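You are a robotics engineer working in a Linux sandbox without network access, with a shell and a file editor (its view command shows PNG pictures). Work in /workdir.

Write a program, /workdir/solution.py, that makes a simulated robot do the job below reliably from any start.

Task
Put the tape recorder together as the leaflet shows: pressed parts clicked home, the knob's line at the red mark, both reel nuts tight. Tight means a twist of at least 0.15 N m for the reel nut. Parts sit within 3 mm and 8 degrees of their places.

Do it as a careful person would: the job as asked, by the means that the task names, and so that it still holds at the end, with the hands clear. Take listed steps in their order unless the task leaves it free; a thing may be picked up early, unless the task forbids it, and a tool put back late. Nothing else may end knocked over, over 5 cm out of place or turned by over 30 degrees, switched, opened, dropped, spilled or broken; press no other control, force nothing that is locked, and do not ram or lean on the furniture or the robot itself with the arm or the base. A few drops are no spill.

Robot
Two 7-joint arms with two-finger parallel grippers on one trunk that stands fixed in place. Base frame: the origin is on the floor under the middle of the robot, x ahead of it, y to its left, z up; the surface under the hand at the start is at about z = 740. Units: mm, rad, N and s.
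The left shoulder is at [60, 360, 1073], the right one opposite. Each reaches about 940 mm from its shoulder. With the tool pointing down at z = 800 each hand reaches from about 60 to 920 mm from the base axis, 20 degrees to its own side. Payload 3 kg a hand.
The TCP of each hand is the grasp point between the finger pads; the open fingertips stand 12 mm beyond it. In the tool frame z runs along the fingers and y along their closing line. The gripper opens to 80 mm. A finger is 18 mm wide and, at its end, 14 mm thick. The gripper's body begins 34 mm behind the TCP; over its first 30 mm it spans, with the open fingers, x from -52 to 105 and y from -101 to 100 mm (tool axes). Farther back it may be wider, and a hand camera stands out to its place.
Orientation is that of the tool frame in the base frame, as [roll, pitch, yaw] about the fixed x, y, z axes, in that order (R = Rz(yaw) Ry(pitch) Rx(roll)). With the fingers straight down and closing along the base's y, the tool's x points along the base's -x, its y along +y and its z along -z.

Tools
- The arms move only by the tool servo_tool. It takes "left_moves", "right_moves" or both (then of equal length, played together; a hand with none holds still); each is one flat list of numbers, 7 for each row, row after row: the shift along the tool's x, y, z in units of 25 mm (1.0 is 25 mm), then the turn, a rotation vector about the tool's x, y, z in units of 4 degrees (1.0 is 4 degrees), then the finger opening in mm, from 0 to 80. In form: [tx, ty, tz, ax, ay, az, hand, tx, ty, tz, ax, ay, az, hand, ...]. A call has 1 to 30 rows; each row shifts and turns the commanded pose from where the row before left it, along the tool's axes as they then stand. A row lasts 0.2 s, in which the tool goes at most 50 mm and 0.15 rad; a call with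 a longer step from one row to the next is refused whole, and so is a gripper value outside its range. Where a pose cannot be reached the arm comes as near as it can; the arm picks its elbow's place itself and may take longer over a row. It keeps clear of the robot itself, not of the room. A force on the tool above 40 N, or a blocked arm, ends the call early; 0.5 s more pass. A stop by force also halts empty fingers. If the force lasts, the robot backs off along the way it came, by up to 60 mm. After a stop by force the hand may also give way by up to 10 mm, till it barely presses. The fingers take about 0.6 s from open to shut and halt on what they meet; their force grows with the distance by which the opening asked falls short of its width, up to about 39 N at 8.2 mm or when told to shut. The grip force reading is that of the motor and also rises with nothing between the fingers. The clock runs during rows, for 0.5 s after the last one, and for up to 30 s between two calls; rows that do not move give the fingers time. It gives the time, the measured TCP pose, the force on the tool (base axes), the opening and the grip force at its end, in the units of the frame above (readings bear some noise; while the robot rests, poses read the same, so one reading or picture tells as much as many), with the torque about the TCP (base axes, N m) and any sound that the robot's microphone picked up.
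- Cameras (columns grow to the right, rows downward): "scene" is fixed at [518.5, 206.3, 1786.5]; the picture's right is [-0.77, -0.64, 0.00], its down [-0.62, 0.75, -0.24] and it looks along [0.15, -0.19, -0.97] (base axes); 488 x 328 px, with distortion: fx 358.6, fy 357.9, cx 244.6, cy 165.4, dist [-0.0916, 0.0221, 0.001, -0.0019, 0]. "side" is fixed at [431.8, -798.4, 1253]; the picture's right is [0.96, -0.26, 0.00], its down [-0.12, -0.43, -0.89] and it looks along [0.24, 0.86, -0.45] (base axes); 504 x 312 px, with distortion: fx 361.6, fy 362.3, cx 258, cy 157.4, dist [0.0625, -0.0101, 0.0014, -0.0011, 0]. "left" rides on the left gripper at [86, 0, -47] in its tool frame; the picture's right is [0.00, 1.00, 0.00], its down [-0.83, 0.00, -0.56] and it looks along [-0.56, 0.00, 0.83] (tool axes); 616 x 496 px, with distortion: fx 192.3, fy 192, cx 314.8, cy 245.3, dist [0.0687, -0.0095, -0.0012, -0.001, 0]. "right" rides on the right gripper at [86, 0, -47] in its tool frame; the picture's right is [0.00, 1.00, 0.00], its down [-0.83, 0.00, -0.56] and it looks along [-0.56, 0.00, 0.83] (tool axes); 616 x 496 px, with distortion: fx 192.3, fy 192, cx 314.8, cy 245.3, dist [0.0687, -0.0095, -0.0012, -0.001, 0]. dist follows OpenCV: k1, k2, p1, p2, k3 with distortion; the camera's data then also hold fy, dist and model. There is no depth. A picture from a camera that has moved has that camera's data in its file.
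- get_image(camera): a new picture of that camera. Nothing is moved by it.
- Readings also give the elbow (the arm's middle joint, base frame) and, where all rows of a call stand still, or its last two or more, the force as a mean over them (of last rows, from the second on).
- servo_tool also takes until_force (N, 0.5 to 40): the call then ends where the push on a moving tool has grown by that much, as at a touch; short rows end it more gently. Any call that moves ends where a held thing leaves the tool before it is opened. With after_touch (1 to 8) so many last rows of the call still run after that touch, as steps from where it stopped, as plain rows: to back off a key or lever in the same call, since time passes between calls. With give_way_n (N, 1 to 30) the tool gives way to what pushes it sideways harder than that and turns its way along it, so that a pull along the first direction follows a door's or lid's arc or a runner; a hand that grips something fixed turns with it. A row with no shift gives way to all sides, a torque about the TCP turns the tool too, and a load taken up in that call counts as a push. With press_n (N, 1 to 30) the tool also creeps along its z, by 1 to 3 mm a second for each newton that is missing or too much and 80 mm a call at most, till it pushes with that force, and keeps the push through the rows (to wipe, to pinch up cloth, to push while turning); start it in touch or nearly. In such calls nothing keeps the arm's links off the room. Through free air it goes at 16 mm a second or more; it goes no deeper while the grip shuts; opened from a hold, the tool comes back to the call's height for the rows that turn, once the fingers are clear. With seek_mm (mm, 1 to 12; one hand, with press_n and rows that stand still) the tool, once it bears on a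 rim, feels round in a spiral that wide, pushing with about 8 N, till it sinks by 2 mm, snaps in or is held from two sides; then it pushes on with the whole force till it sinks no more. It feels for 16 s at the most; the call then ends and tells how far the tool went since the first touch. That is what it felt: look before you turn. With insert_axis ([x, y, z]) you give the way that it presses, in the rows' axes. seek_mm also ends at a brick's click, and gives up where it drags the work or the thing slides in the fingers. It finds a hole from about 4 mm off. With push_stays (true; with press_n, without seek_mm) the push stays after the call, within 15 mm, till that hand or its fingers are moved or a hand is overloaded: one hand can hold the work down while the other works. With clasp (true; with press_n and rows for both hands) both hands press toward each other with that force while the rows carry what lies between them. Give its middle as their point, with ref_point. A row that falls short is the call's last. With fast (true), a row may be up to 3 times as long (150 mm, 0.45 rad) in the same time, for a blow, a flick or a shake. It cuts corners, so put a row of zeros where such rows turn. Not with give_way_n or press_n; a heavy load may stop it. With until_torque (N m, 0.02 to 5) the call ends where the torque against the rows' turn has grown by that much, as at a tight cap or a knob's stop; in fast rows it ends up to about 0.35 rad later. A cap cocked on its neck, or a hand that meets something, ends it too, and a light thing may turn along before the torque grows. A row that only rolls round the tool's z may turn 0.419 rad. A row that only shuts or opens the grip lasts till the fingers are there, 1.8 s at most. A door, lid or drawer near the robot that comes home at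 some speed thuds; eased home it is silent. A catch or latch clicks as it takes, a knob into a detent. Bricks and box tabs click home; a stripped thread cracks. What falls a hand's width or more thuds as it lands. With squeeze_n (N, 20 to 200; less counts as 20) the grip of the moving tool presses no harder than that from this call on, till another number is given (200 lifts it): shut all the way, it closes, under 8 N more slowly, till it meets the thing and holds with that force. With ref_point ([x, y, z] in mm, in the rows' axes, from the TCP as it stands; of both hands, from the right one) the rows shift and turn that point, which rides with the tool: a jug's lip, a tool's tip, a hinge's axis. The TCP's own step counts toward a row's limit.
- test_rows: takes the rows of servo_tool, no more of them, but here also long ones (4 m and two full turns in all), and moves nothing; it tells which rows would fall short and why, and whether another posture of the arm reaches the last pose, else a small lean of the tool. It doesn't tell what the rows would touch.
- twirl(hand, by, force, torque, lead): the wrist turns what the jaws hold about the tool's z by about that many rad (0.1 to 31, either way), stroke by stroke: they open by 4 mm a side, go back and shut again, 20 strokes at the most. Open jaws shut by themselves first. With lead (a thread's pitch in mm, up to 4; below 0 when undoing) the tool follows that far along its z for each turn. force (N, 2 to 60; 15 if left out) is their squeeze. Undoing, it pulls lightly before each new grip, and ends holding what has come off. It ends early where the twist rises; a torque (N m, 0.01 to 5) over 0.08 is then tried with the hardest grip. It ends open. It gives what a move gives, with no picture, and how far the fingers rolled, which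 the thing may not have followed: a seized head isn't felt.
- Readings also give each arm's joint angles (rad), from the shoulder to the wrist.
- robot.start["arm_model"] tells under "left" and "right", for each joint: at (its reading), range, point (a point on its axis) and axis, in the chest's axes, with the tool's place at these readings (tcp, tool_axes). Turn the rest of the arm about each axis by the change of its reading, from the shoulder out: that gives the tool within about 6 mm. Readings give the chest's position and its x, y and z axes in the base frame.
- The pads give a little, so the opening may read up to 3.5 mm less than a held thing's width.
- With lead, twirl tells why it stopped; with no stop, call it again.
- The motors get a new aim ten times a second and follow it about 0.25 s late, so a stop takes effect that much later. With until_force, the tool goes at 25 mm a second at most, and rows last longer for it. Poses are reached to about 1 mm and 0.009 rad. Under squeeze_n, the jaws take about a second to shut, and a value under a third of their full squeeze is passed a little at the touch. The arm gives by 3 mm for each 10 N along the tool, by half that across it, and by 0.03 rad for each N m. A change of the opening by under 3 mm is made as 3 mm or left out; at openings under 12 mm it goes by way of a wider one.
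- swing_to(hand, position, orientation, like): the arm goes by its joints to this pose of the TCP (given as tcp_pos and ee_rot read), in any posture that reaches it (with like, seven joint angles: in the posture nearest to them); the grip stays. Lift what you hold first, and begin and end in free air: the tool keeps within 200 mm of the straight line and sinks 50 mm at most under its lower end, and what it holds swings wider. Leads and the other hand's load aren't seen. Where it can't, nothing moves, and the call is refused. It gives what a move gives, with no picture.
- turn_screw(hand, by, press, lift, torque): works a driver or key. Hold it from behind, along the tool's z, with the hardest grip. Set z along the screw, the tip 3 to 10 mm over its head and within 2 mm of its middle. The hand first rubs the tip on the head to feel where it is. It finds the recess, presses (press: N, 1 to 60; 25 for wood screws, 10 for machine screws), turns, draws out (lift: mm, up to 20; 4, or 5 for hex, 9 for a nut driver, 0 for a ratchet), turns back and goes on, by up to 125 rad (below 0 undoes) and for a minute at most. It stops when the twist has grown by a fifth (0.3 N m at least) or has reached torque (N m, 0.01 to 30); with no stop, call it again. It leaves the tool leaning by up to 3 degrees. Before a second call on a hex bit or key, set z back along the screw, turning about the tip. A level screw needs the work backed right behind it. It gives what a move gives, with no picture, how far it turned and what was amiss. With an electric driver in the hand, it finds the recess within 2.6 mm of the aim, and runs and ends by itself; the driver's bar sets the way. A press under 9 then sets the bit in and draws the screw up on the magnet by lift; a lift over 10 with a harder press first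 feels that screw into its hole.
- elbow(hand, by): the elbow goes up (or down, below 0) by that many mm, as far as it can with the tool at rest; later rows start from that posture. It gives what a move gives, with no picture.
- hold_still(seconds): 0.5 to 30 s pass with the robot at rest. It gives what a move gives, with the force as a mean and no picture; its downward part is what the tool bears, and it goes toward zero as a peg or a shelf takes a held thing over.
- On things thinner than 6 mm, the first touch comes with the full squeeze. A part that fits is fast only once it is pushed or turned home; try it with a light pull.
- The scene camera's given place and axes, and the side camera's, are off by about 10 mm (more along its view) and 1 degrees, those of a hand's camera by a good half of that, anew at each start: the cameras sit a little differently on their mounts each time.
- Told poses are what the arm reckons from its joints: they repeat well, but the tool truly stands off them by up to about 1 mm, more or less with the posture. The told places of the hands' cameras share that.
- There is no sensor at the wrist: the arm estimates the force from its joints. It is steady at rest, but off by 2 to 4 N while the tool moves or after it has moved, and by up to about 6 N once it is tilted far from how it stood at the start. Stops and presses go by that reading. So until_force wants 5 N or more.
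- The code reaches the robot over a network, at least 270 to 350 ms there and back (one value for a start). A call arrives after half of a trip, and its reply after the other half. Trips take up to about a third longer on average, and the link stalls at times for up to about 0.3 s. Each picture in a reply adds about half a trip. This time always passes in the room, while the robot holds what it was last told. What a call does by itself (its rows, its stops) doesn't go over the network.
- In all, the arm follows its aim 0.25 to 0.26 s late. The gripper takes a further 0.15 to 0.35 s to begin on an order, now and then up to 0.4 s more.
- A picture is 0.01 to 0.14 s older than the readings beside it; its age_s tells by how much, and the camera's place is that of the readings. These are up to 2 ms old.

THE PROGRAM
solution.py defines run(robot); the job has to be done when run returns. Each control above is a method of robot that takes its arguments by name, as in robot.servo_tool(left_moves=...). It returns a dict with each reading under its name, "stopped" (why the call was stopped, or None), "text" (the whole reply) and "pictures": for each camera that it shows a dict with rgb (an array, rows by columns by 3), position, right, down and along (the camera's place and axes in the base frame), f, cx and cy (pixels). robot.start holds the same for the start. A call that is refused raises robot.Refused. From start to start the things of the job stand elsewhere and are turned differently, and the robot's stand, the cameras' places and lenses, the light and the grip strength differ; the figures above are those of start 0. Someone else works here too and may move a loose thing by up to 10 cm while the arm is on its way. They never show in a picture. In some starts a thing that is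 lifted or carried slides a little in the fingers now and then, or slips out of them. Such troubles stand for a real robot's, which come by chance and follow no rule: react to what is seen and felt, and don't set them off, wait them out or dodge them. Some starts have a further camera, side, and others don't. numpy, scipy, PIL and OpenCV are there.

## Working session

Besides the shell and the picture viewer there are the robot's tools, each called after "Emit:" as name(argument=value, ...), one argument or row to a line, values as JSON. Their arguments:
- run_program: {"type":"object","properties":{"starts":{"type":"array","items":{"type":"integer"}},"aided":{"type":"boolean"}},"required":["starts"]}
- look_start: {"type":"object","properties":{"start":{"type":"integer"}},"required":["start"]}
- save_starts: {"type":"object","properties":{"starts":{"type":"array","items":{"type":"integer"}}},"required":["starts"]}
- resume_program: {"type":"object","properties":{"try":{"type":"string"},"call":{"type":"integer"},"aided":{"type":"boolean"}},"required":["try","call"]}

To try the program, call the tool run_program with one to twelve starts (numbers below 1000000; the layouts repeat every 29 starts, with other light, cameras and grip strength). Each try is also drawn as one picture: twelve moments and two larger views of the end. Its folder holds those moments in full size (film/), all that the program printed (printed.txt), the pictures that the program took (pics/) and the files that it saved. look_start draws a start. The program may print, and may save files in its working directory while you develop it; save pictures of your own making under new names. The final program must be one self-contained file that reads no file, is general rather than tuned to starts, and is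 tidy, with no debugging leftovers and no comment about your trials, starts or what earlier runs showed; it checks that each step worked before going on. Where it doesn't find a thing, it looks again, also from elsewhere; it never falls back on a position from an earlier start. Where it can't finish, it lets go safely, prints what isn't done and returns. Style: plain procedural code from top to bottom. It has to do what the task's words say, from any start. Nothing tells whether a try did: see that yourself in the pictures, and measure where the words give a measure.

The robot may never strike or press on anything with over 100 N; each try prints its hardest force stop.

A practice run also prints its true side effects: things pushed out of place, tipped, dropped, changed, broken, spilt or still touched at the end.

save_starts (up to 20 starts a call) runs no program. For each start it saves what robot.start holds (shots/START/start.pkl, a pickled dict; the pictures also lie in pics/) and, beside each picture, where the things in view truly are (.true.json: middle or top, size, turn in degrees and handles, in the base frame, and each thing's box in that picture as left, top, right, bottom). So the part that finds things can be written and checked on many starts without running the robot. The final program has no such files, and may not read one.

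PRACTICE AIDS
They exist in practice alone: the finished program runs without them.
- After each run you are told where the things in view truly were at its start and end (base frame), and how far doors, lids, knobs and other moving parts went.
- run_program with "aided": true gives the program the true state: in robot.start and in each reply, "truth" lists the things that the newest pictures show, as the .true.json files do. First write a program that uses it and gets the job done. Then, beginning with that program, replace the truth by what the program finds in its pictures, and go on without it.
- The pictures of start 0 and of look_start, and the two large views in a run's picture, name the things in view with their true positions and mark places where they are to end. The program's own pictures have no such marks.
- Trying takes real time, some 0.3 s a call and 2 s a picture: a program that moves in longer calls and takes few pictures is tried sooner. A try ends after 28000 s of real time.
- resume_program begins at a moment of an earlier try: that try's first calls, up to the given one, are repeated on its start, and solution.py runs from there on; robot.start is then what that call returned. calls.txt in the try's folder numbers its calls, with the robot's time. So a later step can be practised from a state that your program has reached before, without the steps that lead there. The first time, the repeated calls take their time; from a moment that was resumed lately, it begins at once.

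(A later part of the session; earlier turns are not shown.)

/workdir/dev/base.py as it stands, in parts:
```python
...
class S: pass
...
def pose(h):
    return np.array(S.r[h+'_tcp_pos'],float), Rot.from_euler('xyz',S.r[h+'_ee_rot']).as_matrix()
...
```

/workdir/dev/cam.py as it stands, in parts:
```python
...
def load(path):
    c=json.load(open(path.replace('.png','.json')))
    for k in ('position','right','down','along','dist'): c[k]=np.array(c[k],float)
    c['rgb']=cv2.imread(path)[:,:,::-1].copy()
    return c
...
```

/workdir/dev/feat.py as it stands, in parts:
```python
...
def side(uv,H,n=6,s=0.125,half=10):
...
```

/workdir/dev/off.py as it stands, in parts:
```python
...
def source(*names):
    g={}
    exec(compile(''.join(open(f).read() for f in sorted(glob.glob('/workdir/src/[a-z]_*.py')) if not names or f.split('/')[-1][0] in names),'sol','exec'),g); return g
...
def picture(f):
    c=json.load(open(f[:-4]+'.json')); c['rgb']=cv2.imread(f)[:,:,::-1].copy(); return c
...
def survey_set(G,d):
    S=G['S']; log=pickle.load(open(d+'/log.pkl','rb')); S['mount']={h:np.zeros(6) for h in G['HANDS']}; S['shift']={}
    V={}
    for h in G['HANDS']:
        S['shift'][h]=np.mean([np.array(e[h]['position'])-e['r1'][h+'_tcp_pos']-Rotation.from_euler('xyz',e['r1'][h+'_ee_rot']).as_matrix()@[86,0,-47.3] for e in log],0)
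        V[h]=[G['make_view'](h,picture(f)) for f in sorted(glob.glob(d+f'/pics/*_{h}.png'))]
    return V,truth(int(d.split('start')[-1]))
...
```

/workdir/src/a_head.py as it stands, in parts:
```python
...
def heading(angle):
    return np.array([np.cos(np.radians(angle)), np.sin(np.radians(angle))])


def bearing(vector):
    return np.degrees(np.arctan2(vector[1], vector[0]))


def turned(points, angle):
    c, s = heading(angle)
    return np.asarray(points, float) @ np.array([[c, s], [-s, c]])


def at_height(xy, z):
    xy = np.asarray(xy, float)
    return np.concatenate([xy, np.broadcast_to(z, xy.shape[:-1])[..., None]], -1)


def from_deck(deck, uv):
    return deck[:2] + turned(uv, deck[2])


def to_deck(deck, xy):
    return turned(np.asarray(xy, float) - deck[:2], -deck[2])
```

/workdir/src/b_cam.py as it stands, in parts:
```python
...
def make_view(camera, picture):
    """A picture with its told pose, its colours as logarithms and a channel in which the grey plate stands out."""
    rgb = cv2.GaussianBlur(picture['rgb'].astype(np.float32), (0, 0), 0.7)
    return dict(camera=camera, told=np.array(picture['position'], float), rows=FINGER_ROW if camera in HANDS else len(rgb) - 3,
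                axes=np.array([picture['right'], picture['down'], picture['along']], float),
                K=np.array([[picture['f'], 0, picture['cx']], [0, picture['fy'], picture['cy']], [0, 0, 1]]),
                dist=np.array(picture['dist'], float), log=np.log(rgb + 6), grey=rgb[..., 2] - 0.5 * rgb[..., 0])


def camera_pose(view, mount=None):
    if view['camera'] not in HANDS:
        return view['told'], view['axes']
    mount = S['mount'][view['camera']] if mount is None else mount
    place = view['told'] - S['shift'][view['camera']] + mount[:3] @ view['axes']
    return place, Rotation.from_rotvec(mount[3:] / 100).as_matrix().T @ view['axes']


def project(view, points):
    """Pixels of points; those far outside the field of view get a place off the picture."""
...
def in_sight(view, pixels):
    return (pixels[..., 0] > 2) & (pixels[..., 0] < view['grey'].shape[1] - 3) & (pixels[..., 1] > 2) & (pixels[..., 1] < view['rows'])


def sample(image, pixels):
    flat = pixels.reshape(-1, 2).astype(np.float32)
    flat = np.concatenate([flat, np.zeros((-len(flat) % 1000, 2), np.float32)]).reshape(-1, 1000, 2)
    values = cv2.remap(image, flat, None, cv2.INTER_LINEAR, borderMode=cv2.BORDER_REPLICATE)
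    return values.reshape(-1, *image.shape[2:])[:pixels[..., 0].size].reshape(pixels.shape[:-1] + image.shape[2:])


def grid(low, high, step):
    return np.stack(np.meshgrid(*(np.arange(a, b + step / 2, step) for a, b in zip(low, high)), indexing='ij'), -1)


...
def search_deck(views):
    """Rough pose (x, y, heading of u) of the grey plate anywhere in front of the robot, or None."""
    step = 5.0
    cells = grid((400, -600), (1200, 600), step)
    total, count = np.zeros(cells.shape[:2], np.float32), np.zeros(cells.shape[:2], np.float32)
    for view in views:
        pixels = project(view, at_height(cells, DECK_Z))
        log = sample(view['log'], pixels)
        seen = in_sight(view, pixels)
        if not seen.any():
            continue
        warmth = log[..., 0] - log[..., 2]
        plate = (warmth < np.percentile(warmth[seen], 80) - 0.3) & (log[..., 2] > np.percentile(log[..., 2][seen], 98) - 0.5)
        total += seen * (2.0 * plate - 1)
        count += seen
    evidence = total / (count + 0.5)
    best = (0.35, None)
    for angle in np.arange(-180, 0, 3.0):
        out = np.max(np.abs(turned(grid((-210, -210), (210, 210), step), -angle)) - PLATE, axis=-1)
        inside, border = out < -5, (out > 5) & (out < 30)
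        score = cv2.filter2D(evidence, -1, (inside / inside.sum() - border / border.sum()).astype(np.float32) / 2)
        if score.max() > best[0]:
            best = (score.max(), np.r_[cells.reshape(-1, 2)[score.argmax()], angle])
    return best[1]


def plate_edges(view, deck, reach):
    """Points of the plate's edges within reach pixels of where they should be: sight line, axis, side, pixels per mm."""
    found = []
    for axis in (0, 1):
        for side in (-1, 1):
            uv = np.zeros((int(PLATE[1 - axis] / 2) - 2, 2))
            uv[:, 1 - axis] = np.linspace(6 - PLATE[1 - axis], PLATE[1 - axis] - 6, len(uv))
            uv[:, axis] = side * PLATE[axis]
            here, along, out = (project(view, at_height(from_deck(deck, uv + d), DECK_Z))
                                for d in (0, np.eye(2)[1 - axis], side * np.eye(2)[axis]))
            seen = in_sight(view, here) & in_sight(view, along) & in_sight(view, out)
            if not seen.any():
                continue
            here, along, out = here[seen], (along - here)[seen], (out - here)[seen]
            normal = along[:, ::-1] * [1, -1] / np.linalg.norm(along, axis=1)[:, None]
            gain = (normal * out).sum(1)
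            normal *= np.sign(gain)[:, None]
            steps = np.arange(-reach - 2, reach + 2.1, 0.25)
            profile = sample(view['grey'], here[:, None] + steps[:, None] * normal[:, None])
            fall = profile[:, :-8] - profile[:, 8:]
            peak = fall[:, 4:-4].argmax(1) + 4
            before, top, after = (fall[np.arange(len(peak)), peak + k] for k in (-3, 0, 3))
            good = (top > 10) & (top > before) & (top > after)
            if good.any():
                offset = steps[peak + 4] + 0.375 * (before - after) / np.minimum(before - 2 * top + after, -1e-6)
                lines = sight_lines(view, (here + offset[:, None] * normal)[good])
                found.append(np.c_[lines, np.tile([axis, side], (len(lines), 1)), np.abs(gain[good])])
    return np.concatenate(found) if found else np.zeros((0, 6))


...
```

View /workdir/dev/m.png

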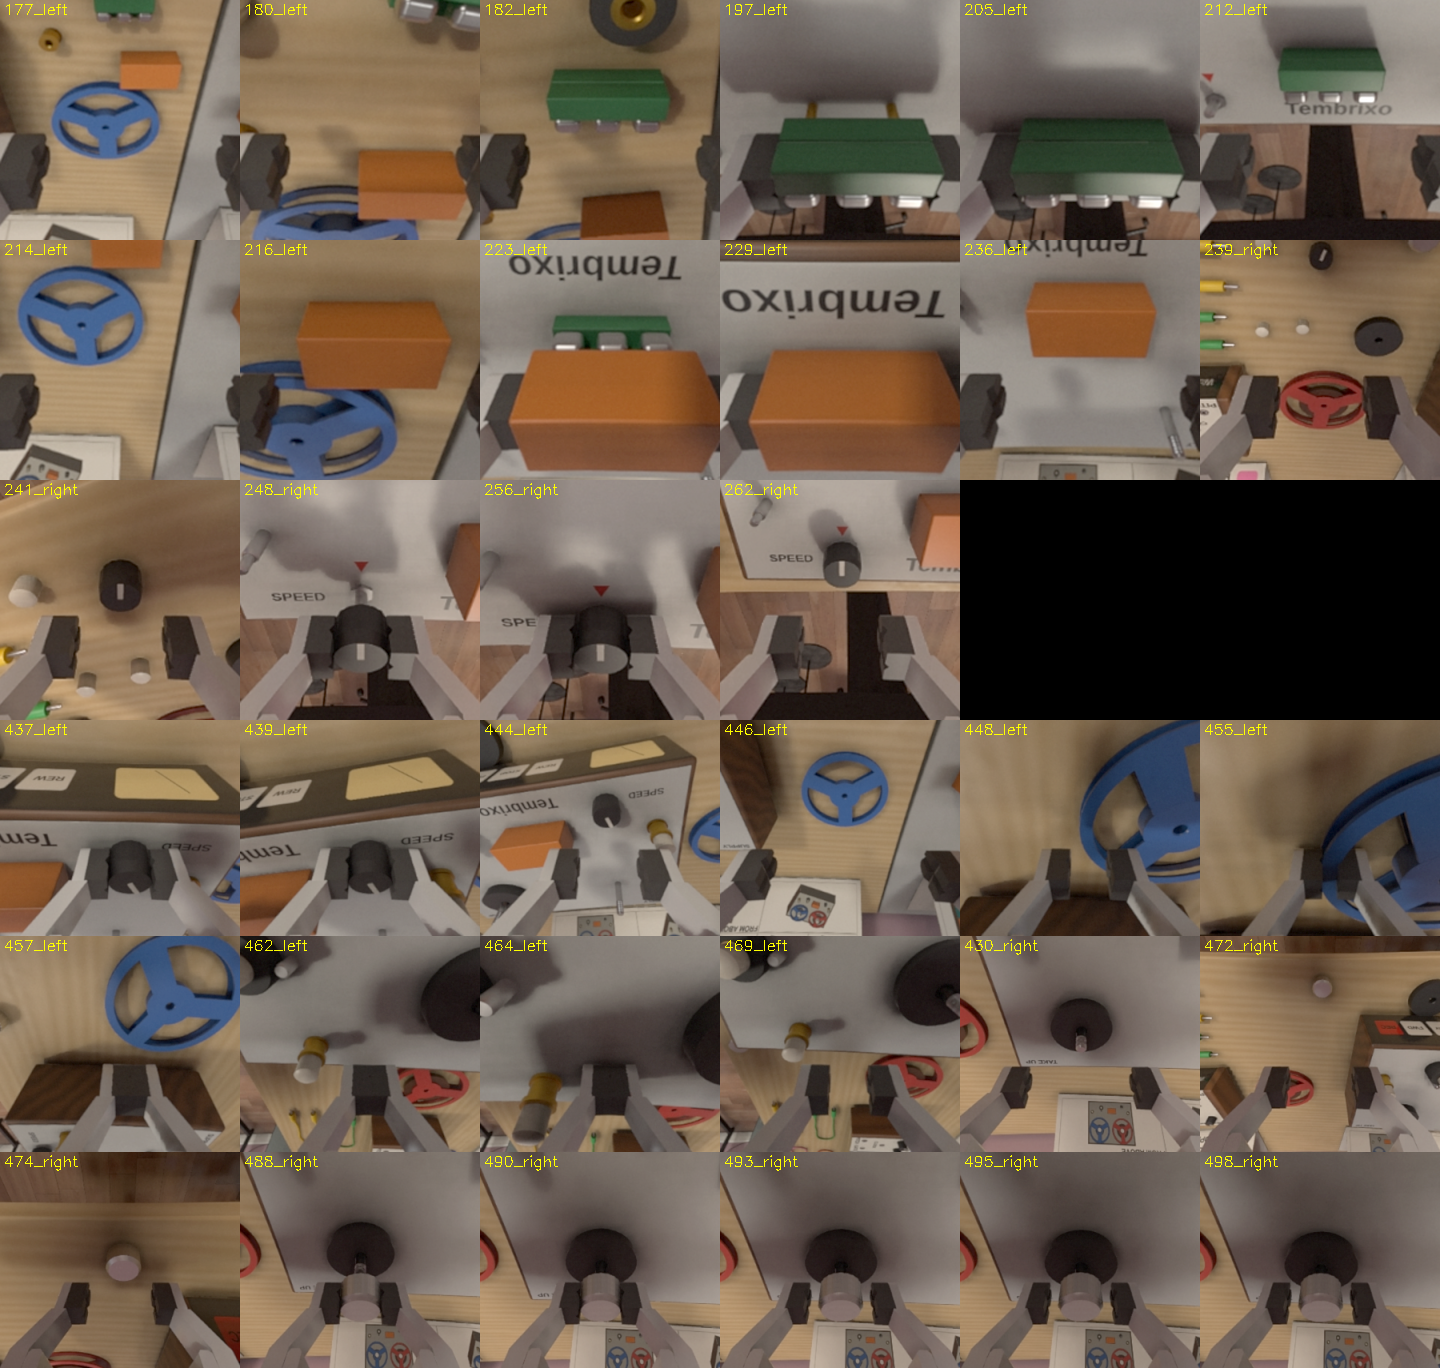

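```bash
cd /workdir; python - <<'E'
s=open('src/b_cam.py').read()
s=s.replace('''    """A picture with its told pose, its colours as logarithms and a channel in which the grey plate stands out."""
    rgb = cv2.GaussianBlur(picture['rgb'].astype(np.float32), (0, 0), 0.7)
''','''    """A picture with its told pose."""
    rgb = cv2.GaussianBlur(picture['rgb'].astype(np.float32), (0, 0), 0.7) + 6
''')
s=s.replace("dist=np.array(picture['dist'], float), log=np.log(rgb + 6), grey=rgb[..., 2] - 0.5 * rgb[..., 0])","dist=np.array(picture['dist'], float), rgb=rgb)")
s=s.replace("view['grey'].shape[1]","view['rgb'].shape[1]").replace("log = sample(view['log'], pixels)","log = np.log(sample(view['rgb'], pixels))")
s=s.replace("profile = sample(view['grey'], here[:, None] + steps[:, None] * normal[:, None])","profile = sample(view['rgb'], here[:, None] + steps[:, None] * normal[:, None]) @ [-0.5, 0, 1]")
s+='''

def balance_white(hand, views, deck):
    """The grey plate gives the camera's colour cast and its level of brightness."""
    spots = at_height(from_deck(deck, grid(20 - PLATE, PLATE - 20, 10).reshape(-1, 2)), DECK_Z)
    rgb = np.concatenate([sample(v['rgb'], project(v, spots))[in_sight(v, project(v, spots))] for v in views])
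    S['white'][hand] = (np.median(rgb / rgb[:, 1:2], 0) * np.percentile(rgb[:, 1], 75)).astype(np.float32)


def face_deck(views, deck):
    """The plate's outline fits both ways round; the red mark tells front from back."""
    def redness(pose):
        spots = at_height(from_deck(pose, RED_MARK + grid((-4, -4), (4, 4), 1).reshape(-1, 2)), DECK_Z)
        colours = [sample(v['rgb'], project(v, spots)) for v in views if in_sight(v, project(v, spots)).all()]
        return max([np.ptp(np.log(c[:, 0] / c[:, 1])) for c in colours], default=0.15)

    return max((deck, deck + [0, 0, 180]), key=redness)
'''
open('src/b_cam.py','w').write(s)
E
cat > src/c_parts.py <<'E'


# ---------------------------------------------------------------- the parts

# Hues as (log red/green, log green/blue) under white light.
HUES = (('wood', 0.18, 0.30), ('plain', 0.04, 0.02), ('brass', 0.26, 0.85), ('orange', 0.60, 0.70), ('red', 1.05, 0.08),
        ('red', 0.60, 0.02), ('green', -0.46, 0.33), ('blue', -0.50, -0.56), ('other', -0.8, -0.1), ('other', 0.4, -0.7),
        ('other', 0.42, 0.27))

# size: length, width, height; shade: range of log brightness against the surroundings; edge: channel mix that shows the outline
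KINDS = {
    'head block': dict(count=1, size=(48, 22, 19), hue='green', shade=(-9, 9), edge=(-1, 1.2, 0)),
    'head cover': dict(count=1, size=(55, 29, 24), hue='orange', shade=(-9, 9), edge=(1, -0.7, -0.7)),
    'speed knob': dict(count=1, size=(22, 22, 16), hue='plain', shade=(-9, -0.4), edge=(-0.7, -0.3, 0)),
    'pinch roller': dict(count=1, size=(28, 28, 14), hue='plain', shade=(-9, -0.4), edge=(-0.7, -0.3, 0)),
    'guide roller': dict(count=2, size=(18, 18, 14), hue='brass', shade=(-9, 9), edge=(0.3, 0.4, -1.2)),
    'roller cap': dict(count=3, size=(14, 14, 11.5), hue='plain', shade=(0.05, 9), edge=(-0.62, 0, 1)),
    'reel platter': dict(count=2, size=(54, 54, 10), hue='plain', shade=(-9, -0.4), edge=(-0.7, -0.3, 0)),
    'full reel': dict(count=1, size=(126, 126, 11.5), hue='red', shade=(-9, 9), edge=(0.85, -1, 0)),
    'empty reel': dict(count=1, size=(126, 126, 11.5), hue='blue', shade=(-9, 9), edge=(-0.7, 0, 1)),
    'reel nut': dict(count=2, size=(26, 26, 16), hue='plain', shade=(-0.4, 9), edge=(-0.62, 0, 1)),
}
BOXES = ('head block', 'head cover')
REELS = ('full reel', 'empty reel')


def hue_mask(view, hue):
    if 'hues' not in view:
        log = np.log(cv2.GaussianBlur(view['rgb'], (0, 0), 0.6) / S['white'][view['camera']])
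        a, b = log[..., 0] - log[..., 1], log[..., 1] - log[..., 2]
        view['hues'] = np.argmin([(a - ha) ** 2 + (b - hb) ** 2 for _, ha, hb in HUES], 0).astype(np.uint8)
        view['light'] = log[..., 1].copy()
    return np.float32([name == hue for name, _, _ in HUES])[view['hues']]


def behind_deck(view, points):
    place = camera_pose(view)[0]
    hidden = np.zeros(points.shape[:-1], bool)
    for z in (DECK_Z - 40, DECK_Z - 20, DECK_Z - 1):
        share = (z - points[..., 2:]) / (place[2] - points[..., 2:])
        through = points[..., :2] + share * (place[:2] - points[..., :2])
        hidden |= (share[..., 0] > 0) & (np.abs(to_deck(S['deck'], through)) < CASE).all(-1)
    return hidden


def survey_maps(views, cells, heights, hues):
    """Per cell and hue, how surely an upright piece of that hue spans the heights there; also the brightness at the top."""
    maps = {name: np.zeros(cells.shape[:-1], np.float32) for name in (*hues, 'light', 'weight')}
    for view in views:
        points = [at_height(cells, z) for z in heights]
        pixels = [project(view, p) for p in points]
        weight = in_sight(view, pixels[0]) * in_sight(view, pixels[-1]) * ~behind_deck(view, points[0])
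        weight = weight * (250 / np.linalg.norm(points[0] - view['told'], axis=-1)) ** 4
        for hue in hues:
            maps[hue] += weight * np.min([sample(hue_mask(view, hue), p) for p in pixels], 0)
        maps['light'] += weight * sample(view['light'], pixels[-1])
        maps['weight'] += weight
    return {name: m if name == 'weight' else m / (maps['weight'] + 1e-3) for name, m in maps.items()}


def mean_over(image, mask):
    return cv2.filter2D(image, -1, (mask / mask.sum()).astype(np.float32))


def match_kind(kind, views, cells, floor):
    """Score (0 to 1) and heading of an upright part of this kind at each cell."""
    spec, step = KINDS[kind], cells[1, 0, 0] - cells[0, 0, 0]
    length, width, height = spec['size']
    heights = [floor + height] if kind in ('reel nut', *REELS) else [floor + 1, floor + height]
    maps = survey_maps(views, cells, heights, {spec['hue'], 'wood', 'brass'})
    own, span = maps[spec['hue']], step * np.ceil((length * 0.6 + 12) / step)
    local = grid((-span, -span), (span, span), step)
    radius = np.linalg.norm(local, axis=-1)
    best, headings = np.zeros(own.shape, np.float32), np.zeros(own.shape)
    for angle in np.arange(0, 180, 7.5) if kind in BOXES else [0]:
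        out = np.max(np.abs(turned(local, -angle)) - [length / 2, width / 2], -1) if kind in BOXES else radius - length / 2
        inside, border = out < -1.5, (out > 1.5) & (out < 7)
        if kind in REELS:
            inside &= (radius > 55) | (radius < 20)
        if kind == 'pinch roller':
            inside &= radius > 8
        score = mean_over(own, inside) * (1 - mean_over(own, border)) ** 2 * (0.6 + 0.4 * mean_over(maps['wood'], border))
        if kind == 'head block':
            score *= 1.5
        hub = np.minimum(mean_over(maps['brass'] + maps['wood'], radius < 6) * 2, 1)
        score *= hub if kind == 'pinch roller' else 1 - hub if kind == 'speed knob' else 1
        shade = mean_over(maps['light'], inside) - mean_over(maps['light'], border)
        score *= (shade > spec['shade'][0]) & (shade < spec['shade'][1]) & (maps['weight'] > 0.01)
        headings[score > best] = angle
        best = np.maximum(best, score)
    return best, headings


def candidates(kind, views, low, high, floor=TABLE_Z, step=2.0):
    """The likeliest places of a kind within a rectangle, best first, as (score, pose)."""
    margin = KINDS[kind]['size'][0] / 2 + 8
    cells = grid(np.asarray(low) - margin, np.asarray(high) + margin, step)
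    score, headings = match_kind(kind, views, cells, floor)
    score[~((cells >= low) & (cells <= high)).all(-1)] = 0
    found = []
    while len(found) < 8 and score.max() > 0.1:
        at = np.unravel_index(score.argmax(), score.shape)
        found.append((float(score[at]), np.r_[cells[at], headings[at]]))
        score[np.linalg.norm(cells - cells[at], axis=-1) < KINDS[kind]['size'][1] * 0.9] = 0
    return found
E
cat >> dev/off.py <<'E'
def calibrated(G,d):
    V,T=survey_set(G,d); mount,ds=pickle.load(open('/workdir/dev/cal017.pkl','rb'))[d]; S=G['S']; S['mount']=mount; S['white']={}
    for h in V: G['balance_white'](h,V[h],ds[h])
    S['deck']=G['face_deck'](V['left']+V['right'],(ds['left']+ds['right'])/2)
    return V,T,ds
E
cat > dev/v2.py <<'E'
from off import *
G=source('a','b','c'); S=G['S']; out={}
for d in sorted(glob.glob('/workdir/runs/017_*'))[int(sys.argv[1]):int(sys.argv[2])]:
    V,T,ds=calibrated(G,d); views=V['left']+V['right']; t0=time.time(); line=''; y=S['deck'][1]
    for k,spec in G['KINDS'].items():
        c=G['candidates'](k,views,(500,y-420),(960,y+420)); tr=[np.array(t['centre'][:2]) for t in T if t['name']==k]
        out[d,k]=c
        line+=' | '+k.split()[-1][:4]+k[0]+' '+' '.join(('%.2f'%s if min(np.hypot(*(p[:2]-q)) for q in tr)<5 else '(%.2f)'%s) for s,p in c[:spec['count']+1])
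    print(d.split('start')[1],'%.0f'%S['deck'][2],line,'t%.0f'%(time.time()-t0),flush=True)
pickle.dump(out,open(f'cand{sys.argv[1]}.pkl','wb'))
E
cd dev; export OMP_NUM_THREADS=1; python v2.py 0 6 > o1.txt & python v2.py 6 12 > o2.txt; wait; cat o1.txt o2.txt
```

```text
1 -97  | bloch 0.68 (0.34) | coveh (0.30) 0.28 | knobs 0.67 | rollp 0.13 | rollg 0.84 (0.48) (0.48) | capr 0.89 0.80 (0.56) 0.49 | platr 0.88 0.83 | reelf 0.80 | reele 0.80 | nutr 0.98 0.90 (0.55) t8
10 -93  | bloch 0.79 (0.40) | coveh 0.71 (0.30) | knobs  | rollp  | rollg 0.86 0.79 (0.52) | capr 0.70 0.54 0.53 (0.35) | platr 0.88 0.88 | reelf 0.82 | reele 0.81 | nutr 0.98 0.96 (0.54) t8
19 -90  | bloch 0.52 (0.26) | coveh 0.60 (0.28) | knobs  | rollp 0.25 | rollg 0.66 0.66 (0.51) | capr 0.83 0.78 0.53 (0.35) | platr 0.91 0.86 | reelf 0.81 | reele 0.78 | nutr 0.97 0.97 (0.62) t8
21 -83  | bloch 0.81 (0.39) | coveh 0.62 (0.29) | knobs 0.27 | rollp  | rollg 0.79 0.75 (0.48) | capr 0.87 0.78 0.55 (0.44) | platr 0.90 0.76 | reelf 0.82 | reele 0.61 | nutr 0.95 0.90 (0.65) t8
22 -93  | bloch 0.68 (0.35) | coveh 0.53 (0.27) | knobs (0.19) | rollp 0.30 (0.14) | rollg 0.73 0.68 (0.49) | capr 0.81 0.80 (0.51) 0.39 | platr 0.88 0.75 | reelf 0.82 | reele 0.80 | nutr 0.96 0.94 (0.65) t8
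25 -92  | bloch 0.80 (0.42) | coveh 0.62 (0.31) | knobs 0.53 | rollp (0.12) | rollg 0.79 0.60 (0.49) | capr 0.67 0.54 (0.49) 0.47 | platr 0.88 0.74 | reelf 0.77 | reele 0.80 | nutr 0.98 0.98 (0.60) t8
26 -95  | bloch 0.74 (0.37) | coveh 0.75 (0.31) | knobs 0.35 | rollp 0.20 | rollg 0.81 0.81 (0.48) | capr 0.80 0.72 0.65 (0.42) | platr 0.87 0.83 | reelf 0.85 | reele 0.78 | nutr 0.96 0.94 (0.56) t8
27 -89  | bloch 0.76 (0.37) | coveh 0.65 (0.29) | knobs (0.13) | rollp 0.25 (0.11) | rollg 0.85 0.84 (0.48) | capr 0.84 0.80 0.68 (0.32) | platr 0.85 0.72 | reelf 0.66 | reele 0.79 | nutr 0.97 0.95 (0.74) t8
3 -90  | bloch 0.85 (0.43) | coveh 0.70 (0.29) | knobs 0.35 | rollp 0.20 | rollg 0.71 0.68 (0.49) | capr 0.86 0.60 0.46 (0.34) | platr 0.90 0.75 | reelf 0.81 | reele 0.82 | nutr 0.98 0.88 (0.67) t8
5 -89  | bloch (0.73) (0.37) | coveh 0.31 (0.27) | knobs 0.70 (0.13) | rollp 0.18 | rollg 0.72 0.70 (0.49) | capr 0.84 0.79 0.55 (0.48) | platr 0.79 0.73 | reelf 0.84 | reele 0.67 | nutr 0.97 0.97 (0.60) t8
7 92  | bloch 0.57 (0.29) | coveh 0.67 (0.27) | knobs  | rollp  | rollg 0.78 0.78 (0.48) | capr 0.74 0.65 0.51 (0.34) | platr 0.92 0.88 | reelf 0.89 | reele 0.76 | nutr 0.96 0.93 (0.64) t8
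8 -89  | bloch 0.76 (0.38) | coveh 0.32 (0.27) | knobs  | rollp 0.26 | rollg 0.81 0.77 (0.48) | capr 0.81 0.71 0.30 (0.25) | platr 0.91 0.89 | reelf 0.79 | reele 0.83 | nutr 0.99 0.96 (0.69) t8
```

```bash
cd /workdir/dev; cat > q.py <<'E'
from off import *
G=source('a','b','c'); S=G['S']; rows=[]
COL=dict(wood=(90,140,180),plain=(255,255,255),brass=(0,255,255),orange=(0,128,255),red=(0,0,255),green=(0,200,0),blue=(255,0,0),other=(80,0,80),black=(0,0,0))
for n,idx in ((1,(('right',2),('right',3),('right',4))),(10,(('left',2),('right',3),('right',4))),(7,(('left',2),('right',2),('right',4)))):
    V,T,ds=calibrated(G,f'/workdir/runs/017_start{n}'); r=[]
    for h,i in idx:
        v=V[h][i]; G['hue_mask'](v,'wood'); lab=np.uint8([COL[x[0]] for x in G['HUES']])[v['hues']]
        r.append(np.vstack([np.clip(v['rgb'][:300,50:570,::-1],0,255).astype(np.uint8),lab[:300,50:570]]))
    rows.append(np.hstack(r))
cv2.imwrite('m.png',np.vstack(rows))
E
python q.py
```

```text
(no output)
```

View /workdir/dev/m.png

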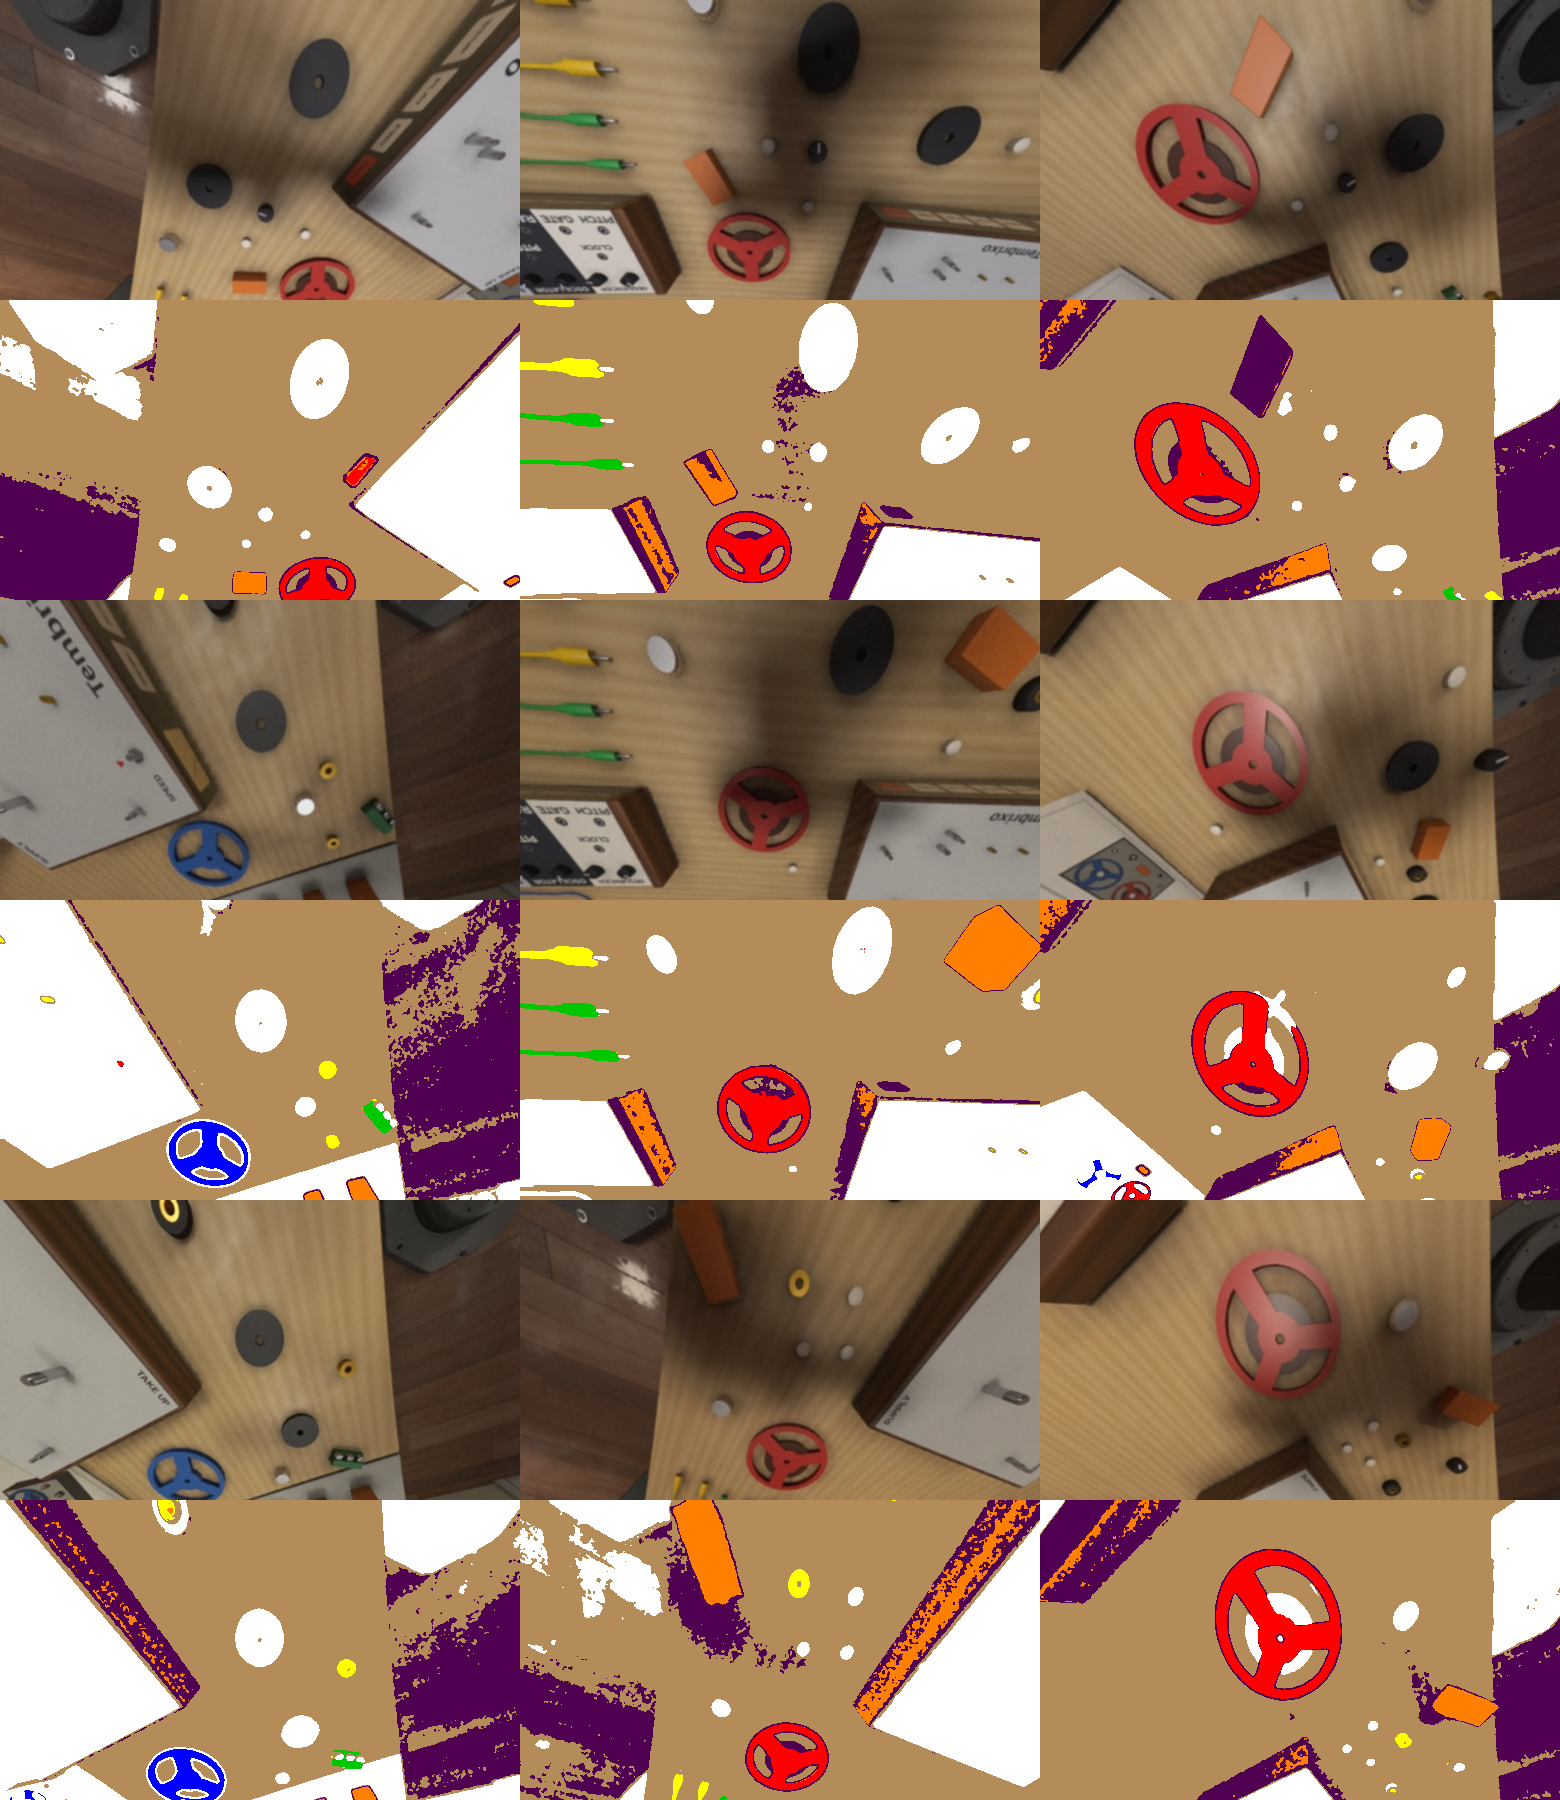

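```bash
cd /workdir; cat > src/c_parts.py <<'E'


# ---------------------------------------------------------------- the parts

# Hues as (log red/green, log green/blue) under white light.
HUES = (('wood', 0.18, 0.30), ('plain', 0.04, 0.02), ('brass', 0.26, 0.85), ('orange', 0.60, 0.75), ('orange', 0.60, 0.40),
        ('red', 1.05, 0.08), ('red', 0.55, 0.02), ('green', -0.46, 0.33), ('blue', -0.50, -0.56),
        ('other', -0.8, -0.1), ('other', 0.4, -0.7), ('other', 0.2, 1.45))

# Mixes of red, green and blue that fall off at a part's outline and that shadows on the table hardly change.
CONTRAST = dict(green=(-1, 1.2, 0), orange=(1, -0.7, -0.7), black=(-0.6, -0.3, 0), brass=(0.3, 0.4, -1.2),
                plain=(-0.62, 0, 1), red=(0.85, -1, 0), blue=(-0.7, 0, 1))

KINDS = {  # number, hue, length, width, height
    'full reel': (1, 'red', 126, 126, 11.5),
    'empty reel': (1, 'blue', 126, 126, 11.5),
    'reel platter': (2, 'black', 54, 54, 10),
    'head cover': (1, 'orange', 55, 29, 24),
    'head block': (1, 'green', 48, 22, 19),
    'reel nut': (2, 'plain', 26, 26, 16),
    'pinch roller': (1, 'black', 28, 28, 14),
    'speed knob': (1, 'black', 22, 22, 16),
    'guide roller': (2, 'brass', 18, 18, 14),
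    'roller cap': (3, 'plain', 14, 14, 11.5),
}
BOXES = ('head block', 'head cover')
REELS = ('full reel', 'empty reel')


def hue_mask(view, hue):
    if 'hues' not in view:
        log = np.log(cv2.GaussianBlur(view['rgb'], (0, 0), 0.6) / S['white'][view['camera']])
        a, b = log[..., 0] - log[..., 1], log[..., 1] - log[..., 2]
        view['hues'] = np.argmin([(a - ha) ** 2 + (b - hb) ** 2 for _, ha, hb in HUES], 0).astype(np.uint8)
        view['dark'] = -log[..., 1]
    return view['dark'] if hue == 'dark' else np.float32([name == hue for name, _, _ in HUES])[view['hues']]


def behind_deck(view, points):
    place = camera_pose(view)[0]
    hidden = np.zeros(points.shape[:-1], bool)
    for z in (DECK_Z - 40, DECK_Z - 20, DECK_Z - 1):
        share = (z - points[..., 2:]) / (place[2] - points[..., 2:])
        through = points[..., :2] + share * (place[:2] - points[..., :2])
        hidden |= (share[..., 0] > 0) & (np.abs(to_deck(S['deck'], through)) < CASE).all(-1)
    return hidden


def survey_maps(views, cells, heights, hues):
    """Per cell and hue, how surely an upright piece of that hue spans the given heights there; nearer views count more."""
    maps = {name: np.zeros(cells.shape[:-1], np.float32) for name in (*hues, 'weight')}
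    for view in views:
        points = [at_height(cells, z) for z in heights]
        pixels = [project(view, p) for p in points]
        weight = in_sight(view, pixels[0]) * in_sight(view, pixels[-1]) * ~behind_deck(view, points[0])
        weight = weight * (250 / np.linalg.norm(points[0] - view['told'], axis=-1)) ** 4
        for hue in hues:
            maps[hue] += weight * np.min([sample(hue_mask(view, hue), p) for p in pixels], 0)
        maps['weight'] += weight
    return {name: m if name == 'weight' else m / (maps['weight'] + 1e-6) for name, m in maps.items()}


def mean_over(image, mask):
    return cv2.filter2D(image, -1, (mask / mask.sum()).astype(np.float32))


def match_kind(kind, views, cells, floor):
    """Score (0 to 1) and heading of an upright part of this kind at each cell."""
    _, hue, length, width, height = KINDS[kind]
    step = cells[1, 0, 0] - cells[0, 0, 0]
    heights = [floor + height] if kind in ('reel nut', 'roller cap', *REELS) else [floor + 1, floor + height]
    maps = survey_maps(views, cells, heights, {'plain' if hue == 'black' else hue, 'dark', 'wood', 'brass'})
    span = step * np.ceil((length * 0.6 + 10) / step)
    local = grid((-span, -span), (span, span), step)
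    radius, sector = np.linalg.norm(local, axis=-1), bearing(local.T).T // 45 % 8
    best, headings = np.zeros(cells.shape[:2], np.float32), np.zeros(cells.shape[:2])
    for angle in np.arange(0, 180, 7.5) if kind in BOXES else [0]:
        out = np.max(np.abs(turned(local, -angle)) - [length / 2, width / 2], -1) if kind in BOXES else radius - length / 2
        inside, border = out < -1.5, (out > 1.5) & (out < 7)
        if kind in REELS:
            inside &= (radius > 55) | (radius < 20)
        if kind == 'pinch roller':
            inside &= radius > 7.5
        darker = mean_over(maps['dark'], inside) - np.sort([mean_over(maps['dark'], border & (sector == k)) for k in range(8)], 0)[5]
        if hue == 'black':
            hub = np.minimum(3 * mean_over(maps['brass'], radius < 6.5), 1)
            score = np.clip(darker / 0.7, 0, 1) * np.minimum(0.3 + 2 * mean_over(maps['plain'], inside), 1)
            score *= 0.4 + 0.6 * (hub if kind == 'pinch roller' else 1 - hub)
        else:
            score = mean_over(maps[hue], inside) * (1 - mean_over(maps[hue], border)) ** 2
            score *= 1.3 if kind == 'head block' else darker < 0.35 if hue == 'plain' else 1
        score *= (0.5 + 0.5 * mean_over(maps['wood'], border)) * (maps['weight'] > 0.01)
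        headings[score > best] = angle
        best = np.maximum(best, score)
    return best, headings


def hull_points(kind):
    """Corner points of a part that stands upright at the origin; a block's heads are on its -y side."""
    _, _, length, width, height = KINDS[kind]
    if kind in BOXES:
        points = grid((-1, -1, 0), (1, 1, 2), 2).reshape(-1, 3) * [length / 2, width / 2, height / 2]
        if kind == 'head block':
            front = points[:, 1] < 0
            points = np.concatenate([points[~front], points[front] * [1, 1, 0.2], points[front] * [1, S.get('wall',-0.1), 1]])
        return points
    ring = heading(np.arange(0, 360, 10)).T * length / 2
    return np.concatenate([at_height(ring, z) for z in ([height] if kind == 'reel nut' else [0, height])])


def placed(points, pose, floor):
    return at_height(pose[:2] + turned(points[:, :2], pose[2]), floor + points[:, 2])


def outline_edges(view, points, pose, floor, contrast, reach):
    """Along a part's outline in a view: its own points, the nearest edges' pixels, their normals and their strengths."""
    pixels = project(view, placed(points, pose, floor))
    if in_sight(view, pixels).mean() < 0.5:
        return None
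    corners = cv2.convexHull(pixels.astype(np.float32), returnPoints=False)[:, 0]
    corners = np.r_[corners, corners[0]]
    run = np.r_[0, np.cumsum(np.linalg.norm(np.diff(pixels[corners], axis=0), axis=1))]
    along = np.linspace(0, run[-1], 72, endpoint=False)
    own = np.stack([np.interp(along, run, points[corners, i]) for i in range(3)], 1)
    world = placed(own, pose, floor)
    here = project(view, world)
    normal = (np.roll(here, -1, 0) - np.roll(here, 1, 0))[:, ::-1] * [1, -1]
    normal /= np.linalg.norm(normal, axis=1)[:, None] * np.sign(((here - here.mean(0)) * normal).sum())
    steps = np.arange(-reach - 2, reach + 2.1, 0.25)
    rgb = sample(view['rgb'], here[:, None] + steps[:, None] * normal[:, None]) / S['white'][view['camera']]
    profile = rgb @ contrast / np.percentile(rgb[:, -1, 1], 70)
    fall = profile[:, :-8] - profile[:, 8:]
    peak = (fall * np.exp(-(steps[4:-4] / (1.5 * reach)) ** 2))[:, 4:-4].argmax(1) + 4
    before, top, after = (fall[np.arange(len(peak)), peak + k] for k in (-3, 0, 3))
    offset = steps[peak + 4] + np.clip(0.375 * (before - after) / np.minimum(before - 2 * top + after, -1e-6), -1, 1)
    strength = np.clip(top / 0.06 - 0.3, 0, 1) * (top > before) * (top > after)
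    seen = in_sight(view, here) & ~behind_deck(view, world + [0, 0, 2])
    return (own[seen], (here + offset[:, None] * normal)[seen], normal[seen], strength[seen]) if seen.sum() > 20 else None


def fit_outline(kind, views, pose, floor, reaches=(5, 3, 2)):
    """Moves a pose till the part's outline lies on the edges in the views; also gives the share of the outline that does."""
    points, contrast = hull_points(kind), CONTRAST[KINDS[kind][1]]
    views = sorted(views, key=lambda v: np.linalg.norm(v['told'] - [*pose[:2], floor]))
    for reach in reaches:
        edges = [(v, *e) for v in views if (e := outline_edges(v, points, pose, floor, contrast, reach))][:4]
        if not edges:
            return pose, 0.0
        views, strength = [e[0] for e in edges], np.concatenate([e[4] for e in edges])

        def misses(x):
            # x[3] is the width by which blur seems to swell or shrink the outline
            return np.concatenate([((project(v, placed(own, x, floor)) - at) * normal).sum(1) + x[3] for v, own, at, normal, _ in edges])

        start = np.r_[pose, 0]
        stiffness = [0.05, 0.05, 0.02 if kind in BOXES else 10, 1.5]
        x = least_squares(lambda x: np.r_[misses(x) * strength, (x - start) * stiffness], start, loss='cauchy', f_scale=reach / 4).x
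        pose = x[:3]
    S['swell']=x[3]
    return pose, float(np.mean(strength * (np.abs(misses(x * [1, 1, 1, 0.5])) < 1.2)))


def ring_values(views, centre, z, radii, hue):
    """Weighted mean over the views of one hue on circles round a centre, by whole degrees."""
    cells = centre + np.asarray(radii)[:, None, None] * heading(np.arange(360)).T
    maps = survey_maps(views, cells, [z], {hue})
    return maps[hue].mean(0), (maps['weight'] > 0.01).all(0)


def read_heading(kind, views, pose, floor):
    """The heading of a reel's spoke, of the knob's line, or of the block's length with its heads on the right."""
    _, hue, _, _, height = KINDS[kind]
    if kind in REELS:
        values, seen = ring_values(views, pose[:2], floor + height, np.arange(40, 50), hue)
        folded = (values * seen).reshape(3, 120).sum(0) / np.maximum(seen.reshape(3, 120).sum(0), 1)
        return np.degrees(np.angle(folded @ np.exp(3j * np.radians(np.arange(120))))) / 3
    if kind == 'speed knob':
        values, _ = ring_values(views, pose[:2], floor + height, np.arange(4, 8.1, 0.5), 'dark')
        values = ndimage.gaussian_filter1d(values, 8, mode='wrap')
        near = np.arange(-25, 26) + values.argmin()
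        return float(np.average(near, weights=np.maximum(values[near % 360].mean() - values[near % 360], 1e-6)))
    if kind == 'head block':
        spots = pose[:2] + turned(grid((-20, -8), (20, 8), 2), pose[2])
        green = survey_maps(views, spots, [floor + height - 1], {hue})[hue].mean(0)
        return pose[2] + (180 if green[:4].sum() > green[-4:].sum() else 0)
    return pose[2]


def find_kind(kind, views, low, high, others, floor=TABLE_Z, number=1):
    """The likeliest upright parts of a kind within a rectangle and clear of the others, best first, as (score, pose)."""
    _, _, length, width, _ = KINDS[kind]
    cells = grid(np.asarray(low) - length / 2 - 8, np.asarray(high) + length / 2 + 8, 2.0)
    score, headings = match_kind(kind, views, cells, floor)
    score[~((cells >= low) & (cells <= high)).all(-1)] = 0
    for other in others:
        score[np.linalg.norm(cells - other['pose'][:2], axis=-1) < (width + KINDS[other['kind']][3]) / 2 - 4] = 0
    found = []
    while len(found) < number + 2 and score.max() > 0.15:
        at = np.unravel_index(score.argmax(), score.shape)
        pose = np.r_[cells[at], headings[at]]
        pose[2] = read_heading(kind, views, pose, floor)
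        pose, support = fit_outline(kind, views, pose, floor)
        pose[2] = read_heading(kind, views, pose, floor)
        found.append((float(np.sqrt(score[at] * support)), pose, float(score[at]), support, S.get('swell')))
        score[np.linalg.norm(cells - cells[at], axis=-1) < width * 0.9] = 0
    return sorted(found, key=lambda f: -f[0])
E
cat > dev/v2.py <<'E'
from off import *
G=source('a','b','c'); S=G['S']; out={}
for d in sorted(glob.glob('/workdir/runs/017_*'))[int(sys.argv[1]):int(sys.argv[2])]:
    V,T,ds=calibrated(G,d); views=V['left']+V['right']; t0=time.time(); y=S['deck'][1]; parts=[]
    for k,spec in G['KINDS'].items():
        c=G['find_kind'](k,views,(500,y-420),(960,y+420),parts,number=spec[0]); tr=[t for t in T if t['name']==k]
        parts+=[dict(kind=k,pose=f[1]) for f in c[:spec[0]]]
        for i,f in enumerate(c):
            t=min(tr,key=lambda t:np.hypot(*(f[1][:2]-t['centre'][:2]))); e=f[1]-[*t['centre'][:2],t['yaw']]
            e[2]=G['wrap'](e[2]-(90 if k in('speed knob',*G['REELS']) else 0),0,{'head cover':180,'full reel':120,'empty reel':120}.get(k,360))
            out.setdefault(k,[]).append((d.split('start')[1],i<spec[0],np.hypot(*e[:2])<6,f[0],f[2],f[3],f[4],*e))
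        if len(c)<spec[0]: print('missing',d,k)
pickle.dump(out,open(f'cand{sys.argv[1]}.pkl','wb'))
E
cat > dev/v2s.py <<'E'
from off import *
a=pickle.load(open('cand0.pkl','rb'));b=pickle.load(open('cand6.pkl','rb'))
for k in a:
    r=a[k]+b[k]; t=np.array([x[3:] for x in r if x[2]],float); f=np.array([x[3:] for x in r if not x[2]] or [[0]*7],float)
    print('%-13s'%k,len(t),'wrong',[x[0] for x in r if x[1] and not x[2]],'true min',t[:,:3].min(0),'med',np.median(t[:,:4],0),'false max',f[:,:3].max(0),'err',np.abs(t[:,4:]).max(0), 'rms',np.sqrt((t[:,4:]**2).mean(0)))
E
cd dev; export OMP_NUM_THREADS=1; python v2.py 0 6 > o1.txt & python v2.py 6 12 > o2.txt; wait; cat o1.txt o2.txt; python v2s.py
```

```text
full reel     12 wrong [] true min [0.78 0.74 0.71] med [0.84 0.87 0.86 0.15] false max [0. 0. 0.] err [1.81 1.37 1.82] rms [0.89 0.64 0.81]
empty reel    12 wrong [] true min [0.67 0.56 0.61] med [0.75 0.77 0.76 0.38] false max [0. 0. 0.] err [1.56 1.9  2.36] rms [0.75 0.85 0.83]
reel platter  24 wrong [] true min [0.86 0.75 0.94] med [ 0.94  0.91  0.99 -0.11] false max [0.32 0.41 0.38] err [  0.98   1.45 169.  ] rms [  0.45   0.62 100.09]
head cover    12 wrong [] true min [0.64 0.54 0.75] med [ 0.79  0.66  0.94 -0.2 ] false max [0.4  0.38 0.45] err [0.83 0.9  0.62] rms [0.44 0.61 0.31]
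head block    11 wrong ['22'] true min [0.35 0.43 0.19] med [ 0.48  0.63  0.5  -0.3 ] false max [0.39 0.57 0.43] err [1.52 1.86 4.9 ] rms [0.82 0.87 1.88]
reel nut      24 wrong ['1', '25', '5', '7'] true min [0.3  0.87 0.09] med [ 0.5   0.96  0.25 -1.26] false max [0.51 0.74 0.41] err [  2.     2.41 180.  ] rms [  0.81   0.76 116.27]
pinch roller  12 wrong [] true min [0.39 0.17 0.79] med [ 0.67  0.48  0.94 -0.33] false max [0.23 0.23 0.29] err [  1.     0.84 178.  ] rms [ 0.56  0.47 92.63]
speed knob    8 wrong ['1', '25', '5', '7'] true min [0.57 0.46 0.71] med [ 0.81  0.73  0.9  -0.41] false max [0.33 0.42 0.66] err [ 1.12  1.72 13.09] rms [0.57 0.79 6.26]
guide roller  24 wrong [] true min [0.4  0.27 0.59] med [ 0.65  0.52  0.85 -0.19] false max [0.25 0.32 0.2 ] err [  1.76   1.55 176.  ] rms [  0.62   0.69 106.86]
roller cap    36 wrong [] true min [0.61 0.86 0.38] med [ 0.74  0.96  0.58 -0.37] false max [0.41 0.52 0.4 ] err [  1.21   2.14 171.  ] rms [  0.53   0.78 109.96]
```

```bash
cd /workdir/dev; cat > q.py <<'E'
from off import *
G=source('a','b','c'); S=G['S']; ims=[]
def overlay(v,pts,c,half=40,z=4):
    px=G['project'](v,pts); c=G['project'](v,c); x0,y0=(c-half).astype(int)
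    im=np.clip(v['rgb'][:,:,::-1]/150,0,1.7)**0.7*170; im=cv2.warpAffine(im.astype(np.uint8),np.float32([[z,0,-x0*z],[0,z,-y0*z]]),(2*half*z,2*half*z),flags=cv2.INTER_CUBIC)
    for p in px: cv2.circle(im,tuple(((p-[x0,y0])*z).round().astype(int)),2,(0,0,255),-1)
    return im
for n in (3,19,26,8):
    V,T,ds=calibrated(G,f'/workdir/runs/017_start{n}'); views=V['left']+V['right']
    for k,m in (('head block',4),('reel nut',2)):
        t=[t for t in T if t['name']==k][0]; pose=np.array([*t['centre'][:2],t['yaw']]); c=np.r_[pose[:2],750]
        vs=sorted([v for v in views if G['in_sight'](v,G['project'](v,c))],key=lambda v:np.linalg.norm(v['told']-c))[:m]
        for v in vs: ims.append(overlay(v,G['placed'](G['hull_points'](k),pose,740),c,32))
cv2.imwrite('m.png',np.vstack([np.hstack(ims[i:i+6]) for i in range(0,len(ims),6)]))
print([t for t in T if t['name'] in('head block','reel nut')])
E
python q.py
```

```text
[{'name': 'reel nut', 'centre': [692.0, 338.0, 748.0], 'size': [26.0, 26.0, 16.0], 'yaw': -132.0, 'tilt': 0, 'foot_top_z': [740.0, 756.0], 'box': [332, 215, 344, 227]}, {'name': 'reel nut', 'centre': [714.0, -100.0, 748.0], 'size': [26.0, 26.0, 16.0], 'yaw': 76.0, 'tilt': 0, 'foot_top_z': [740.0, 756.0], 'box': [136, 220, 155, 233]}, {'name': 'head block', 'centre': [640.0, 226.0, 749.0], 'size': [48.0, 22.0, 19.0], 'yaw': -80.0, 'tilt': 0, 'foot_top_z': [740.0, 759.0], 'box': [275, 191, 300, 207]}]
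```

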